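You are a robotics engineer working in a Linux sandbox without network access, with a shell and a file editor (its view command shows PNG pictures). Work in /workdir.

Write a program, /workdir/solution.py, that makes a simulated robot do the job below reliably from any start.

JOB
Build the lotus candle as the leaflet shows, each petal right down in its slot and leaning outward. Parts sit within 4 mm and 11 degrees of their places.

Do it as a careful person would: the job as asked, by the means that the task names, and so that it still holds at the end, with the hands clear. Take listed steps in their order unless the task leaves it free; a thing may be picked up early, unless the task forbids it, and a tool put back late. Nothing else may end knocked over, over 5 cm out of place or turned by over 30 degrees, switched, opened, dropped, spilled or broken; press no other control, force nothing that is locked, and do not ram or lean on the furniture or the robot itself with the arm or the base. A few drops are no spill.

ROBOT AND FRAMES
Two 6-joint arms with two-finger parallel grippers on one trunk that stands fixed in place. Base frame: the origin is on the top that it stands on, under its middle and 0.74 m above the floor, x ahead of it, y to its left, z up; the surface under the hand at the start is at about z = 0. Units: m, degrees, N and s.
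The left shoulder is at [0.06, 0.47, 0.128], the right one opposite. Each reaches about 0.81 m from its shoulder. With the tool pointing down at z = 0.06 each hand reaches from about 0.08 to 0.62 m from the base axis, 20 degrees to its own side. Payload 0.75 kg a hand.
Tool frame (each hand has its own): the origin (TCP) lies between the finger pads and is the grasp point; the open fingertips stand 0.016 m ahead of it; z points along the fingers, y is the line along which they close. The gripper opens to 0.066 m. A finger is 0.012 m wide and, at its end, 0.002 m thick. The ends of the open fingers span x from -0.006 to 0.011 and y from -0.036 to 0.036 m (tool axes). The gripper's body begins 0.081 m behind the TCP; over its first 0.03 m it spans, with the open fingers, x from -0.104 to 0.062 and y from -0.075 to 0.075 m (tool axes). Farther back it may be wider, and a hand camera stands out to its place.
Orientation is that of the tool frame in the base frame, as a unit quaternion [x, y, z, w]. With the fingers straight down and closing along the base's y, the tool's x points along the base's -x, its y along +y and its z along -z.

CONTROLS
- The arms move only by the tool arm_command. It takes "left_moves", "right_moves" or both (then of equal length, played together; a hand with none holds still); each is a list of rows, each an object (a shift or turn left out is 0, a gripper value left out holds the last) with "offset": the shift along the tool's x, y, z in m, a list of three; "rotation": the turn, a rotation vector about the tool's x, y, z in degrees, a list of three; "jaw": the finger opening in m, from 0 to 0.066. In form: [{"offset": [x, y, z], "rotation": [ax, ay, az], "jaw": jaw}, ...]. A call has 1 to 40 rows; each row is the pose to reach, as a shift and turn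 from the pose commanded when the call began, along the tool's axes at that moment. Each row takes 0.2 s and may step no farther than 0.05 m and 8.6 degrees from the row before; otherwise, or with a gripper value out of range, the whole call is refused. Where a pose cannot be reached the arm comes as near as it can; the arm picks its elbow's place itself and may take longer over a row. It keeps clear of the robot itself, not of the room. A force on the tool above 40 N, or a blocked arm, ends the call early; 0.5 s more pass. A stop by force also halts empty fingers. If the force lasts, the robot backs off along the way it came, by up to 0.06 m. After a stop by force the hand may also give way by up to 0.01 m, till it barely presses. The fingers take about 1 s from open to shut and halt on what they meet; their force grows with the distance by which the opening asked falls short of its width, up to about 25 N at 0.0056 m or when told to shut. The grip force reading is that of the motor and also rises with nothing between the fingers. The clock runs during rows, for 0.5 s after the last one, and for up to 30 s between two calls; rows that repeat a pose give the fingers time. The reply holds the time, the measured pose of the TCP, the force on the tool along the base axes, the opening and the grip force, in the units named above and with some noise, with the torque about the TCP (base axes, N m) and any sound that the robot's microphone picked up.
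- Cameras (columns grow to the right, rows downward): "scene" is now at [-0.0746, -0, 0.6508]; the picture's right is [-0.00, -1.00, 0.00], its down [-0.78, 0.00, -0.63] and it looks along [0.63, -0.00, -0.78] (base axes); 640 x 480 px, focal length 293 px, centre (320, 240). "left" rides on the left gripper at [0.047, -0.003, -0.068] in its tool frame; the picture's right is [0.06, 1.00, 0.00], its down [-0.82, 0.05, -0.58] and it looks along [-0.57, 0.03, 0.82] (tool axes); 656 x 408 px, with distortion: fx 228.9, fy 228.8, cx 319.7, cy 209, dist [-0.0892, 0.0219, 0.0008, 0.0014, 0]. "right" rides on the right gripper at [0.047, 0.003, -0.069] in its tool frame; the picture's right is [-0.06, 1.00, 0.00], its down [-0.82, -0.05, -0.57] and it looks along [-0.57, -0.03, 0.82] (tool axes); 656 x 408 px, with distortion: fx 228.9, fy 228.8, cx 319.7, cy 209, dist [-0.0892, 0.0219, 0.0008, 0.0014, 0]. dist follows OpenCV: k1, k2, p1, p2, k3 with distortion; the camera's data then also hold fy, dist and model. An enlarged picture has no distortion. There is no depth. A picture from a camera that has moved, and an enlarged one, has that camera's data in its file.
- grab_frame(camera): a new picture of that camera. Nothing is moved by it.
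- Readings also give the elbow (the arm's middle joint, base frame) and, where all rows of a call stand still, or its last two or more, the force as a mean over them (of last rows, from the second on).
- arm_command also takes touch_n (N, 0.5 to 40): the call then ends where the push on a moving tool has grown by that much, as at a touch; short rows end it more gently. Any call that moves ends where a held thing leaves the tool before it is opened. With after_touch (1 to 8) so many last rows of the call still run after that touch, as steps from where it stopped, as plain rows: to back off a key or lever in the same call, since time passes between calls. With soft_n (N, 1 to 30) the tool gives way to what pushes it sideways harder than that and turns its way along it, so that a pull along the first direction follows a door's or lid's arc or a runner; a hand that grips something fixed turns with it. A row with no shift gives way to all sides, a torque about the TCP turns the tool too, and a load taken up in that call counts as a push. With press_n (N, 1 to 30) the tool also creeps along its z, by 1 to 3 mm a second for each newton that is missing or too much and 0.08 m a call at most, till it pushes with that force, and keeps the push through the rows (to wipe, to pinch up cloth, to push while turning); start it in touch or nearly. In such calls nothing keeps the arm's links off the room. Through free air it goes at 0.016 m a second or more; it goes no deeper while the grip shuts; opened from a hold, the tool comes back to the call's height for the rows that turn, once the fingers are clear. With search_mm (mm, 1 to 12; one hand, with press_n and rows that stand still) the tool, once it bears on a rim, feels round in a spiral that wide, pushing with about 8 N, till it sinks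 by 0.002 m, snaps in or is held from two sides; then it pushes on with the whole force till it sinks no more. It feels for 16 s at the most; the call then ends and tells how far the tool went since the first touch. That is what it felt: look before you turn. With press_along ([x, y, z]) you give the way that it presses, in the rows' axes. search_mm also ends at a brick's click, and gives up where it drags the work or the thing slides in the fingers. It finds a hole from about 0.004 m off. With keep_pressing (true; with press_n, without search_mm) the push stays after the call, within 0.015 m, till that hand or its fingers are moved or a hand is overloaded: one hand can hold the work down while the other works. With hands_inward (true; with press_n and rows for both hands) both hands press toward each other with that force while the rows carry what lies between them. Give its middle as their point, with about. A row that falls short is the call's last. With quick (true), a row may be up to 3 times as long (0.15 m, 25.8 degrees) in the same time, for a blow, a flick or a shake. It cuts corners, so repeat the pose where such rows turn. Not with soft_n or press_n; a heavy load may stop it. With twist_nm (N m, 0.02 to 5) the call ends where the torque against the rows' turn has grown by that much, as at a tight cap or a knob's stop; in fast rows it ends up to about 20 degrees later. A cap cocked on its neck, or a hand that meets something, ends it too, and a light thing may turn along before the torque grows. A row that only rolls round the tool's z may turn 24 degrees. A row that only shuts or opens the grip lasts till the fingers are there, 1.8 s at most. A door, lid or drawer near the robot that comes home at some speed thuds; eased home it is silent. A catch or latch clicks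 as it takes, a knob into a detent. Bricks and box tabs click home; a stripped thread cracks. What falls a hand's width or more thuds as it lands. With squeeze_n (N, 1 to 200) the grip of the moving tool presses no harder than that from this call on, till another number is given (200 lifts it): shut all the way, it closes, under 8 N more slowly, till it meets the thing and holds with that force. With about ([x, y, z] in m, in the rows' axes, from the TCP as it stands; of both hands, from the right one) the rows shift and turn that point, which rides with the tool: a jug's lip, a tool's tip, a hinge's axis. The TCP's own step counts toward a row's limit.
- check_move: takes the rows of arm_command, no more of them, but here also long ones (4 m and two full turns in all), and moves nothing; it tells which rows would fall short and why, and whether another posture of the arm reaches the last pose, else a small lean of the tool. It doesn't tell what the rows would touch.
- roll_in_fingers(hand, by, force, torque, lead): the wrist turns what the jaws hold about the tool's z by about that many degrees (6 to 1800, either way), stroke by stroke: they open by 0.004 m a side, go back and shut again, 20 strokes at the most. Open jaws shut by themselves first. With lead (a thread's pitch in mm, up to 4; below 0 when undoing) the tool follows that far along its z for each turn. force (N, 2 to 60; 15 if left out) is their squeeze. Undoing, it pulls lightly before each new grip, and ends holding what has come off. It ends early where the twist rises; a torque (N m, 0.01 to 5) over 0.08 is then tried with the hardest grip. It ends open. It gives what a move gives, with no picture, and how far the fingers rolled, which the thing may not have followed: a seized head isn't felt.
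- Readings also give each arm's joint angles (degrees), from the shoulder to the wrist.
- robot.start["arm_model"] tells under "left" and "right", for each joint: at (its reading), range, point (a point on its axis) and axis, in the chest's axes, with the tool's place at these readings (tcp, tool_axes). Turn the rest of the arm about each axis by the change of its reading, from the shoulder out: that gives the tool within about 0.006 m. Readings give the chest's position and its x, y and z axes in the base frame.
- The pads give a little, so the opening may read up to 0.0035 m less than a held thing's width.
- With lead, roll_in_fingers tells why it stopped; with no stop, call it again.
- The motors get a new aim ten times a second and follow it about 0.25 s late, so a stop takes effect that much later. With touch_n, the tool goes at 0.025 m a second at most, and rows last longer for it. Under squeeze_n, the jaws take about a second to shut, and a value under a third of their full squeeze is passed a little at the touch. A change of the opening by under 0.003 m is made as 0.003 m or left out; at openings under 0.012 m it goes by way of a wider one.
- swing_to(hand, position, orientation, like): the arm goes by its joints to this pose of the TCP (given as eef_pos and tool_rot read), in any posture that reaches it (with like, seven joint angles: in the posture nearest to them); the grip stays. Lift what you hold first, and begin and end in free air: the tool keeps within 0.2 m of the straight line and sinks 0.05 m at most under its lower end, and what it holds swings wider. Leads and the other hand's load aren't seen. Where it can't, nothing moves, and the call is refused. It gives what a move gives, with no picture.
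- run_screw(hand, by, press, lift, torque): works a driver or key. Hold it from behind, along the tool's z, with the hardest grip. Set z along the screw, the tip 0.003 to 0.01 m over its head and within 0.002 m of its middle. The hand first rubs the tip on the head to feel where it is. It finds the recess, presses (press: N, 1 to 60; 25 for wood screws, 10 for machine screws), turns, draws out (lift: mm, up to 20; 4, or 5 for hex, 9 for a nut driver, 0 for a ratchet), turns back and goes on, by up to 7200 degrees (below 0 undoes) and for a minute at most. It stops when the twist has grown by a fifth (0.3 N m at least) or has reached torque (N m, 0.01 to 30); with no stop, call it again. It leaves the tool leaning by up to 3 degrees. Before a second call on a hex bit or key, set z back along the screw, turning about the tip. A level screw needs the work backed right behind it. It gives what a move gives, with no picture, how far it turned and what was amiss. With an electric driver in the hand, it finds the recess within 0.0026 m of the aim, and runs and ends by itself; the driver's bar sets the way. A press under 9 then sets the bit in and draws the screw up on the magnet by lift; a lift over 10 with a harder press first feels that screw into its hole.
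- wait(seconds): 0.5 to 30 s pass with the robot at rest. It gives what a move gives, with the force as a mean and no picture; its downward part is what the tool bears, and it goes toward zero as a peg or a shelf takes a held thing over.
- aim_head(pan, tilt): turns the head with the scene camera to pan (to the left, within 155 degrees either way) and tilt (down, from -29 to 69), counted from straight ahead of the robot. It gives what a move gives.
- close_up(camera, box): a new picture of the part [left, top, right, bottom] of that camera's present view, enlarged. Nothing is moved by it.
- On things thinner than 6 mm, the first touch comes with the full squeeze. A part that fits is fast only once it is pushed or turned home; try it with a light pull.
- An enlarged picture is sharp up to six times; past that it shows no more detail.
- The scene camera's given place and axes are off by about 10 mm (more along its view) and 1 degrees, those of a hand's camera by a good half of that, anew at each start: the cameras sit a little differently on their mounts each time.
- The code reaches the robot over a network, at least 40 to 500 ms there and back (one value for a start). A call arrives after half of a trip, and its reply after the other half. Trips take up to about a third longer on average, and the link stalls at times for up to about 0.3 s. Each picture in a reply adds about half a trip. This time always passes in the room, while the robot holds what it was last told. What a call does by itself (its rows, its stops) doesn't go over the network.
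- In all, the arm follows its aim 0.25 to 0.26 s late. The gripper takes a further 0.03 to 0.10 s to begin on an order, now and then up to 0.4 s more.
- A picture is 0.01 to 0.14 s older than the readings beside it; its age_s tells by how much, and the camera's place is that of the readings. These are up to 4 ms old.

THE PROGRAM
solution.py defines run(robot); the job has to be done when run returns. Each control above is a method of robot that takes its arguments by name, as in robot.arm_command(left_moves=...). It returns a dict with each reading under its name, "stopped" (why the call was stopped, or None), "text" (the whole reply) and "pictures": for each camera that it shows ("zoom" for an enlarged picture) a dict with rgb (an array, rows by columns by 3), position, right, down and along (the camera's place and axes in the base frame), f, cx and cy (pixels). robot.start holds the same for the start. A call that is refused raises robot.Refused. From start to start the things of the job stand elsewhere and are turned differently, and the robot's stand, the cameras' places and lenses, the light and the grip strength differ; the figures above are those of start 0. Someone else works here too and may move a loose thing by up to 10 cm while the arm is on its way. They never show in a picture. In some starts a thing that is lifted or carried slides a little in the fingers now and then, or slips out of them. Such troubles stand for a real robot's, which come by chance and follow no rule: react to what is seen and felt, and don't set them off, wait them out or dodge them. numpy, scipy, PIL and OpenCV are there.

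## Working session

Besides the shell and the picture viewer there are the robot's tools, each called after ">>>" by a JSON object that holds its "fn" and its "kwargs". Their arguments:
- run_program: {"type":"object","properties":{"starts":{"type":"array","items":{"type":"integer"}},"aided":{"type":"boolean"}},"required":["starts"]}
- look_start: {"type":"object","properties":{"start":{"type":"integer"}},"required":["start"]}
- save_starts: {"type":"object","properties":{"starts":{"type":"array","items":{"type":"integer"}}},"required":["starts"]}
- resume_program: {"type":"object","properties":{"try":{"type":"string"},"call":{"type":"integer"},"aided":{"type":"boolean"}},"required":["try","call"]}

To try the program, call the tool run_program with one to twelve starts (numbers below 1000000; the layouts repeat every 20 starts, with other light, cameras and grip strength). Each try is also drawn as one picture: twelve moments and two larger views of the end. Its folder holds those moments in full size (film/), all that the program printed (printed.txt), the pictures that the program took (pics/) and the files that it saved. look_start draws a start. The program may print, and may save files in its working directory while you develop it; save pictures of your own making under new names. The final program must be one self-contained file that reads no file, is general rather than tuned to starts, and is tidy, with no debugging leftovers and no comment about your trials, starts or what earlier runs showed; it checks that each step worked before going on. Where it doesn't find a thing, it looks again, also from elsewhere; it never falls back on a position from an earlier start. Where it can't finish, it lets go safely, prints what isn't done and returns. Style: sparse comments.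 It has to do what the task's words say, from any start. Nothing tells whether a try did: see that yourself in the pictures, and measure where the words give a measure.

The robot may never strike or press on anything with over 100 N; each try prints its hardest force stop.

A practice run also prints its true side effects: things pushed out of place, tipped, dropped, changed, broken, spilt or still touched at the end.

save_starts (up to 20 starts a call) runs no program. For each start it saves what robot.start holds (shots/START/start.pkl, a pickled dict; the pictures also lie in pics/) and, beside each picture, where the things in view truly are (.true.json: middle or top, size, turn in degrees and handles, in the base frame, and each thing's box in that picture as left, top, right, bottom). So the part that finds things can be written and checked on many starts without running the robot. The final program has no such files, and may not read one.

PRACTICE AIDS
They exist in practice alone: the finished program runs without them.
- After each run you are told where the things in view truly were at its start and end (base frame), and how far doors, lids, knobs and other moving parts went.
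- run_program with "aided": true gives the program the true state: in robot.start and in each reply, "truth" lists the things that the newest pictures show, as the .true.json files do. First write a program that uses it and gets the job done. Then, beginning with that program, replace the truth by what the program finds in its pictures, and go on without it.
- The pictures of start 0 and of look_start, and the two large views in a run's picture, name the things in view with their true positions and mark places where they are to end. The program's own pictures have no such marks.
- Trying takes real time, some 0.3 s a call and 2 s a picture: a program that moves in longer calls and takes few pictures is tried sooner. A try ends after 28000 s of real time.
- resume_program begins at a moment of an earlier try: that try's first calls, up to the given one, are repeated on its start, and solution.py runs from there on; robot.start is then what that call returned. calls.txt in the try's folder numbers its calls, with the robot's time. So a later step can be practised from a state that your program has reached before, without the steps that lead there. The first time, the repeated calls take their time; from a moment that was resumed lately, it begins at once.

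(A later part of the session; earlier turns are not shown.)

```bash
cd /workdir && ls && wc -l src/*.py && cat build.sh && ls runs
```

```text
build.sh
lib.py
mont.py
old
pics
runs
scn.py
shots
solution.py
src
start0
sv.py
t4.py
t5.py
t6.py
t7.py
t8.py
t9.py
v
   197 src/arm.py
   116 src/base.py
    54 src/calib.py
    93 src/dev.py
   230 src/eyes.py
   186 src/find.py
   102 src/geo.py
   402 src/job.py
    68 src/kin.py
   282 src/plan.py
   153 src/room.py
    79 src/route.py
   178 src/shape.py
   197 src/view.py
  2337 total
#!/bin/bash
# ./build.sh [dev]
cd /workdir/src && cat geo.py kin.py view.py base.py shape.py room.py find.py arm.py calib.py plan.py route.py eyes.py job.py ${1:+dev.py} > ../solution.py && cd .. && python -c "import ast;ast.parse(open('solution.py').read())" && wc -l solution.py
002_start0
003_start0
004_start0
005_start0
005_start5
006_start5
007_start5
008_start5
009_start5
010_start5
011_start5
012_start5
013_start10
013_start15
013_start16
013_start18
013_start3
013_start4
014_start0
015_start0
016_start0
017_start10
017_start16
```

```bash
cd /workdir && cat src/geo.py src/kin.py src/view.py src/base.py
```

```text
import itertools
import math
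from contextlib import ExitStack, contextmanager

import cv2
import numpy as np
from scipy.optimize import linear_sum_assignment
from scipy.spatial.transform import Rotation

MM = 1e-3
DEG = math.pi / 180


# ---------------------------------------------------------------- geometry

def shift(x=0.0, y=0.0, z=0.0):
    T = np.eye(4)
    T[:3, 3] = x, y, z
    return T


def turn(axis, angle):
    c, s = math.cos(angle), math.sin(angle)
    i, j = (axis + 1) % 3, (axis + 2) % 3
    T = np.eye(4)
    T[i, i], T[i, j], T[j, i], T[j, j] = c, -s, s, c
    return T


def rx(angle):
    return turn(0, angle)


def ry(angle):
    return turn(1, angle)


def rz(angle):
    return turn(2, angle)


def inv(T):
    out = np.eye(4)
    out[:3, :3] = T[:3, :3].T
    out[:3, 3] = -T[:3, :3].T @ T[:3, 3]
    return out


def to_pose(v):
    T = np.eye(4)
    T[:3, :3] = cv2.Rodrigues(np.array(v[3:6], float))[0]
    T[:3, 3] = v[:3]
    return T


def to_vector(T):
    return np.r_[T[:3, 3], Rotation.from_matrix(T[:3, :3]).as_rotvec()]


def apply(T, points):
    return np.asarray(points) @ T[:3, :3].T + T[:3, 3]


def moved(T, offset):
    return shift(*offset) @ T


def unit(v):
    return v / np.maximum(np.linalg.norm(v, axis=-1, keepdims=True), 1e-12)


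def norm(v):
    return float(np.linalg.norm(v))


def wrap(angle):
    return (angle + math.pi) % (2 * math.pi) - math.pi


def heading(T):
    return math.atan2(T[1, 0] - T[0, 1], T[0, 0] + T[1, 1])


def on_floor(x, y, angle):
    return shift(x, y) @ rz(angle)


def levelled(T):
    return on_floor(T[0, 3], T[1, 3], heading(T))


def tilt(T):
    return math.acos(min(1.0, max(-1.0, T[2, 2])))


def gap(A, B):
    v = to_vector(inv(A) @ B)
    return norm(v[:3]), norm(v[3:])


def blend(A, B, share):
    return A @ to_pose(to_vector(inv(A) @ B) * share)


# ---------------------------------------------------------------- kinematics

JOINTS = [0, 1, 3, 4, 5, 6]
FLANGE = ry(90 * DEG)
ELBOW_LEAD = math.atan2(0.05955, 0.3)


class Kinematics:
    def __init__(self, start, side):
        model = start["arm_model"][side]
        point = np.array(model["point"])
        self.sign = -1 if side == "left" else 1
        self.shoulder = point[1] + [0, 0, start["chest position"][2]]
        self.upper = norm(point[3] - point[1])
        self.fore = norm(point[5] - point[3])
        self.hand = norm(point[5] - model["tcp"])
        self.limits = np.array(model["range"])[JOINTS] * DEG

    def frames(self, q):
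        s = self.sign
        waist = shift(*self.shoulder) @ rz(s * q[0])
        upper = waist @ ry(q[1] + ELBOW_LEAD)
        elbow = upper @ shift(z=self.upper) @ ry(q[2] - ELBOW_LEAD - 90 * DEG)
        fore = elbow @ shift(x=self.fore) @ rx(s * q[3])
        wrist = fore @ ry(q[4])
        roll = wrist @ rx(s * q[5])
        return waist, upper, elbow, fore, wrist, roll, roll @ shift(x=self.hand) @ FLANGE

    def forward(self, q):
        return self.frames(q)[-1]

    def axes(self, frames):
        s = self.sign
        return np.array([k * T[:3, i] for T, i, k in zip(frames, (2, 1, 1, 0, 1, 0), (s, 1, 1, s, 1, s))])

    def jacobian(self, q):
        frames = self.frames(q)
        axes = self.axes(frames)
        arms = frames[-1][:3, 3] - np.array([T[:3, 3] for T in frames[:6]])
        return np.vstack([np.cross(axes, arms).T, axes.T])

    def inverse(self, T, near=None):
        """Joint angles for a tool pose, or None; with near, the wrist roll is not wrapped."""
        w = T[:3, 3] - self.hand * T[:3, 2] - self.shoulder
        azimuth, out, far = math.atan2(w[1], w[0]), math.hypot(w[0], w[1]), norm(w)
        bend = (far ** 2 - self.upper ** 2 - self.fore ** 2) / (2 * self.upper * self.fore)
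        if abs(bend) > 0.995:
            return None
        bend = math.acos(bend)
        lean = math.atan2(out, w[2]) - math.atan2(self.fore * math.sin(bend), self.upper + self.fore * math.cos(bend))
        W = (rz(azimuth) @ ry(lean + bend - 90 * DEG)).T[:3, :3] @ T[:3, :3] @ FLANGE[:3, :3].T
        s = self.sign
        q = np.array([s * azimuth, lean - ELBOW_LEAD, bend + ELBOW_LEAD, s * math.atan2(W[1, 0], -W[2, 0]),
                      math.acos(min(1.0, max(-1.0, W[0, 0]))), s * math.atan2(W[0, 1], W[0, 2])])
        if near is not None:
            q[5] = near[5] + wrap(q[5] - near[5])
        return q

    def margin(self, q):
        return -1.0 if q is None else float(np.min(np.minimum(q - self.limits[:, 0], self.limits[:, 1] - q)))

    def measured(self, reading, side):
        q = np.array(reading[side + "_joint angles"])[JOINTS] * DEG
        miss = np.array(reading[side + "_eef_pos"]) - self.forward(q)[:3, 3]
        J = self.jacobian(q)[:3]
        return q + J.T @ np.linalg.solve(J @ J.T + 0.02 * np.eye(3), miss)


# ---------------------------------------------------------------- pictures

# Hues are log(red / green), log(blue / green) after white balance, with their spreads.
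HUES = {
    "blue": ((-0.43, 0.165), (0.13, 0.07)),
    "pink": ((0.49, 0.06), (0.13, 0.07)),
    "white": ((0.04, -0.115), (0.04, 0.05)),
    "green": ((-0.125, -0.22), (0.055, 0.075)),
    "wood": ((0.27, -0.27), (0.08, 0.08)),
    "wax": ((0.25, -0.72), (0.12, 0.2)),
    "grey": ((-0.015, 0.03), (0.04, 0.045)),
}


def given_pose(picture):
    U, _, V = np.linalg.svd(np.c_[picture["right"], picture["down"], picture["along"]])
    T = shift(*picture["position"])
    T[:3, :3] = U @ V
    return T


def hue_of(colours, cast):
    logs = np.log(colours + 4.0)
    return logs[..., 0] - logs[..., 1] - cast[0], logs[..., 2] - logs[..., 1] - cast[1]


def share_of(kind, colours, cast):
    """How likely these colours are of that kind, from 0 to 1."""
    a, b = hue_of(colours, cast)
    light = colours.mean(-1)
    grain = (3.0 / (light + 4.0)) ** 2
    total, own = 1e-4, 0.0
    for name, ((a0, b0), (sa, sb)) in HUES.items():
        like = np.exp(-0.5 * ((a - a0) ** 2 / (sa * sa + grain) + (b - b0) ** 2 / (sb * sb + grain)))
        if name == "white":
            like = like * np.clip((light - 55.0) / 25.0, 0, 1)
        total = total + like
        if name == kind:
            own = like
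    return own / total


class View:
    """An undistorted picture with the camera's pose in the room."""

    def __init__(self, picture, pose, cast, joints=None):
        self.rgb = cv2.GaussianBlur(picture["rgb"].astype(np.float32), (0, 0), 0.8)
        self.f = picture["f"]
        self.centre = np.array([picture["cx"], picture["cy"]]) - 0.5
        self.size = np.array(self.rgb.shape[1::-1])
        self.joints = joints
        self.pose = pose
        self.cast = cast
        self.covered = np.zeros(self.rgb.shape[:2], np.uint8)
        self.shares = {}

    def share(self, kind):
        if kind == "paper" and kind not in self.shares:
            self.shares[kind] = np.log(self.rgb.mean(2) + 10)
        if kind not in self.shares:
            self.shares[kind] = share_of(kind, self.rgb, self.cast).astype(np.float32)
        return self.shares[kind]

    def pixels(self, local):
        return local[..., :2] / np.maximum(local[..., 2:], 5 * MM) * self.f + self.centre

    def project(self, points, pose=None):
        T = inv(self.pose)
        return self.pixels(apply(T if pose is None else T @ pose, points))

    def on_level(self, pixels, z):
        rays = np.insert((np.asarray(pixels, float) - self.centre) / self.f, 2, 1.0, axis=-1) @ self.pose[:3, :3].T
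        return self.pose[:3, 3] + rays * ((z - self.pose[2, 3]) / np.minimum(rays[..., 2:], -0.05))

    def scale(self, point):
        return self.f / max(apply(inv(self.pose), point)[2], 0.03)

    def read(self, image, pixels, smooth=True):
        grid = np.asarray(pixels, np.float32)
        flat = np.resize(grid, (-(-grid[..., 0].size // 512), 512, 2))
        if not flat.size:
            return np.zeros(grid.shape[:-1] + image.shape[2:], image.dtype)
        got = cv2.remap(image, flat, None, cv2.INTER_LINEAR if smooth else cv2.INTER_NEAREST,
                        borderMode=cv2.BORDER_REPLICATE)
        return got.reshape(-1, *image.shape[2:])[:grid[..., 0].size].reshape(grid.shape[:-1] + image.shape[2:])

    def shows(self, pixels):
        inside = np.all((pixels > 3) & (pixels < self.size - 4), axis=-1)
        return inside & (self.read(self.covered, pixels, False) == 0)

    def across(self, pose, points, tangents, outward):
        """Pixels of edge points, and the picture's unit normals that point outward there."""
        at = self.project(points, pose)
        along = unit(self.project(points + tangents * 0.1 * MM, pose) - at)
        normals = along[:, ::-1] * [1, -1]
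        side = np.sum(normals * (self.project(points + outward * 0.1 * MM, pose) - at), axis=1)
        return at, normals * np.where(side < 0, -1, 1)[:, None]

    def profile(self, image, at, normals, steps):
        return self.read(image, at[:, None] + normals[:, None] * np.asarray(steps)[..., None])


# ---------------------------------------------------------------- fitting models to edges

def search_steps(reach):
    count = int(min(max(reach / 0.5, 3), 24))
    return np.linspace(-reach, reach, 2 * count + 1)


def best_step(response, steps):
    """Place and height of each row's best peak, nearer ones preferred."""
    rows = np.arange(len(response))
    i = np.clip((response * (1 - 0.35 * (steps / steps[-1]) ** 2)).argmax(1), 1, len(steps) - 2)
    i = np.clip(i + (response[rows, i + 1] > response[rows, i]) - (response[rows, i - 1] > response[rows, i]),
                1, len(steps) - 2)
    a, b, c = response[rows, i - 1], response[rows, i], response[rows, i + 1]
    fine = np.clip(0.5 * (a - c) / np.minimum(a - 2 * b + c, -1e-9), -1, 1)
    return steps[i] + fine * (steps[1] - steps[0]), np.where((b >= a) & (b >= c), b, 0.0)


class Edges:
    """Model points and the picture's edges found for them; weights of 0 mark those not found."""

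    def __init__(self, view, points, at, normals, offsets, weights):
        self.view, self.points, self.normals, self.weights = view, points, normals, weights
        self.targets = at + normals * offsets[:, None]

    def linearise(self, pose):
        T = inv(self.view.pose) @ pose
        local = apply(T, self.points)
        miss = np.sum((self.view.pixels(local) - self.targets) * self.normals, axis=1)
        slope = np.c_[self.normals, -np.sum(self.normals * local[:, :2], axis=1) / local[:, 2]]
        slope = (slope * (self.view.f / local[:, 2:])) @ T[:3, :3]
        return miss, np.c_[slope, np.cross(self.points, slope)]


class Prior:
    """Where a thing is expected; the spreads (mm, degrees) hold along the axes of a frame."""

    def __init__(self, pose, mm, degrees, frame=None):
        self.pose = pose
        self.frame = shift(*pose[:3, 3]) if frame is None else frame
        self.weights = 1 / np.r_[np.ones(3) * mm * MM, np.ones(3) * degrees * DEG]

    def linearise(self, pose):
        miss = to_vector(inv(self.frame) @ pose @ inv(self.pose) @ self.frame)
        A = inv(self.frame) @ pose
        J = np.zeros((6, 6))
        J[:3, :3] = J[3:, 3:] = A[:3, :3]
        J[:3, 3:] = np.cross(A[:3, 3], A[:3, :3].T).T
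        return miss * self.weights, J * self.weights[:, None]


class Fit:
    def __init__(self, pose, score, count, information):
        self.pose, self.score, self.count, self.information = pose, score, count, information


def align(model, views, pose, prior, reaches):
    """Draws the model's edges onto those of the views, searching ever less far (mm)."""
    for reach in reaches:
        scales = [view.scale(pose[:3, 3]) * MM for view in views]
        found = [model.match(view, pose, max(reach * scale, 1.5), reach < 0.9) for view, scale in zip(views, scales)]
        for _ in range(3):
            miss, J = prior.linearise(pose)
            H, g = J.T @ J, J.T @ miss
            information, hits = np.zeros((6, 6)), 0.0
            for edges, scale in zip(found, scales):
                miss, J = edges.linearise(pose)
                width = max(0.3 * reach * scale, 0.5)
                w = edges.weights / (1 + (miss / width) ** 2) / (2 * width) ** 2
                information += J.T @ (J * w[:, None])
                g += J.T @ (miss * w)
                hits += np.sum((edges.weights > 0.2) & (np.abs(miss) < max(0.45 * scale, 1.0)))
            pose = pose @ to_pose(-np.linalg.solve(H + information, g))
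    count = sum(len(edges.points) for edges in found)
    return Fit(pose, hits / max(count, 20), count, information)


def slide(model, view, pose, reach):
    """The level shift, within reach (mm), that lays the model's outline best over the picture."""
    at, normals, image = model.outline(view, pose)
    scale = view.scale(pose[:3, 3]) * MM
    step = max(1.0, 0.8 * scale, reach * scale / 30)
    soft = cv2.GaussianBlur(image, (0, 0), step)
    slope = np.dstack([cv2.Sobel(soft, cv2.CV_32F, 1, 0), cv2.Sobel(soft, cv2.CV_32F, 0, 1)]) * step / 8
    line = np.arange(-int(reach * scale / step) - 1, int(reach * scale / step) + 2) * step
    shifts = np.stack(np.meshgrid(line, line), -1).reshape(-1, 2)
    pick = np.linspace(0, len(at) - 1, min(len(at), 120)).astype(int)
    where = at[pick] + shifts[:, None]
    response = -np.sum(view.read(slope, where) * normals[pick], axis=-1) * view.shows(where)
    score = np.tanh(response * 8).sum(1) / max(len(pick), 1)
    middle = view.project(pose[:3, 3])
    goal = view.on_level(middle + shifts[score.argmax()], pose[2, 3])
    return moved(pose, goal - view.on_level(middle, pose[2, 3])), float(score.max())


# ---------------------------------------------------------------- the lotus base

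RINGS = {"blue": (8, 69 * MM, 26 * MM, 22.5 * DEG), "pink": (6, 47 * MM, 39 * MM, 0.0),
         "white": (4, 27 * MM, 52 * MM, 45 * DEG)}
TIERS = [(109 * MM, 9 * MM), (80.8 * MM, 26 * MM), (58 * MM, 39 * MM), (36 * MM, 52 * MM)]
SLOT_HALF = np.array([2.7, 8.4]) * MM
CHAMFER = 1.53 * MM
HOLE_RADIUS = 16.4 * MM


def slot_pose(kind, index):
    """Mouth of a slot in the base's frame, x pointing outward."""
    count, radius, top, phase = RINGS.get(kind, (1, 0.0, TIERS[-1][1], 0.0))
    return rz(phase + 2 * math.pi * index / count) @ shift(radius, 0, top)


def circle(count):
    angles = np.arange(count) * 2 * math.pi / count
    return np.c_[np.cos(angles), np.sin(angles), np.zeros(count)]


def level_tangents(outward):
    return np.cross([0, 0, 1.0], outward)


class BaseModel:
    def __init__(self):
        mouth, outward = [], []
        for side in (1, -1):
            for y in np.linspace(-6.5, 6.5, 5) * MM:
                mouth.append([side * SLOT_HALF[0], y, 0])
                outward.append([side, 0, 0])
            for x in (-1.3 * MM, 1.3 * MM):
                mouth.append([x, side * SLOT_HALF[1], 0])
                outward.append([0, side, 0])
        self.slots = [(kind, i) for kind in RINGS for i in range(RINGS[kind][0])]
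        poses = [slot_pose(*slot) for slot in self.slots]
        walls = np.vstack([apply(T, mouth) for T in poses] + [circle(32) * HOLE_RADIUS + [0, 0, TIERS[-1][1]]])
        self.outward = np.vstack([np.array(outward) @ T[:3, :3].T for T in poses] + [circle(32)])
        bevel = np.r_[np.full(len(walls) - 32, CHAMFER), np.full(32, 1.02 * MM)][:, None]
        self.upper = walls + self.outward * bevel
        self.lower = walls - bevel * [0, 0, 1]
        self.owner = np.r_[np.repeat(np.arange(len(poses)), len(mouth)), np.full(32, len(poses))]
        self.filled = set()

    def in_sight(self, view, pose, points):
        eye = apply(inv(pose), view.pose[:3, 3])
        seen = view.shows(view.project(points, pose))
        for radius, top in TIERS[2:]:
            way = (top - points[:, 2]) / (eye[2] - points[:, 2])
            above = points + (eye - points) * way[:, None]
            seen &= (way < 1e-4) | (np.hypot(above[:, 0], above[:, 1]) > radius + MM)
        return seen

    def mouths(self, view, pose):
        free = ~np.isin(self.owner, [i for i, slot in enumerate(self.slots) if slot in self.filled])
        keep = free & self.in_sight(view, pose, self.upper)
        return self.upper[keep], self.lower[keep], self.outward[keep]

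    def rim(self, view, pose):
        outward = circle(72)
        near = outward @ apply(inv(pose), view.pose[:3, 3]) > TIERS[1][0]
        points = outward * TIERS[1][0] + np.outer(np.where(near, TIERS[0][1], TIERS[1][1] - 0.3 * MM), [0, 0, 1])
        keep = self.in_sight(view, pose, points)
        return points[keep], outward[keep]

    def outline(self, view, pose):
        upper, lower, outward = self.mouths(view, pose)
        rim, away = self.rim(view, pose)
        outward = np.vstack([outward, away])
        at, normals = view.across(pose, np.vstack([(upper + lower) / 2, rim]), level_tangents(outward), outward)
        return at, normals, -np.log(view.rgb[..., 2] + 15) * 0.6

    def match(self, view, pose, reach, fine):
        steps = search_steps(reach)
        half = max(0.7, (steps[1] - steps[0]) * 0.6)
        upper, lower, outward = self.mouths(view, pose)
        at, normals = view.across(pose, upper, level_tangents(outward), outward)
        below = view.project(lower, pose)
        light = view.rgb[..., 1] if fine else np.log(view.rgb[..., 1] + 10)
        rises = [view.profile(light, p, normals, steps + half) - view.profile(light, p, normals, steps - half)
                 for p in (at, below)]
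        if fine:
            apart = np.sum((at - below) * normals, axis=1) > 2.2
            (first, high), (second, deep) = best_step(rises[0], steps), best_step(rises[1], steps)
            weights = np.r_[np.clip(high / 10 - 0.3, 0, 1), np.clip(deep / 10 - 0.3, 0, 1)]
        else:
            apart = np.ones(len(at), bool)
            first, high = best_step(sum(np.sqrt(np.maximum(rise, 0)) for rise in rises), steps)
            second, weights = first, np.tile(np.clip(high - 0.3, 0, 0.5), 2)
        beside = share_of("green", view.read(view.rgb, at + normals * (first[:, None] + 2.5)), view.cast)
        keep = np.tile(apart | (apart.mean() < 0.3 if len(at) else False), 2)
        parts = [(np.vstack([upper, lower])[keep], np.vstack([at, below])[keep], np.vstack([normals, normals])[keep],
                  np.r_[first, second][keep], (weights * np.tile(beside > 0.5, 2))[keep])]
        rim, outward = self.rim(view, pose)
        at, normals = view.across(pose, rim, level_tangents(outward), outward)
        inner, outer = (view.profile(view.rgb, at, normals, steps + side * half) for side in (-1, 1))
        green = share_of("green", view.profile(view.rgb, at, normals, steps - half - 2), view.cast)
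        offsets, high = best_step((outer - inner)[..., 2] * (green > 0.5), steps)
        parts.append((rim, at, normals, offsets, np.clip(high / 20 - 0.3, 0, 0.4)))
        return Edges(view, *(np.concatenate(column) for column in zip(*parts)))

    def colour_cast(self, view, pose):
        points = circle(60) * 78 * MM + [0, 0, TIERS[1][1]]
        points = np.vstack([points, circle(30) * 20 * MM + [0, 0, TIERS[3][1]]])
        colours = view.read(view.rgb, view.project(points[self.in_sight(view, pose, points)], pose))
        return np.median(hue_of(colours, (-0.115, -0.195)), axis=1)


def rough_cast(rgb):
    """White balance from the brightest pale surfaces."""
    colours = cv2.blur(rgb.astype(np.float32), (5, 5))[::3, ::3].reshape(-1, 3)
    pale = colours.min(1)
    return np.median(hue_of(colours[(pale > np.percentile(pale, 93)) & (colours.max(1) < 256)], (0.0, 0.0)), axis=1)
```

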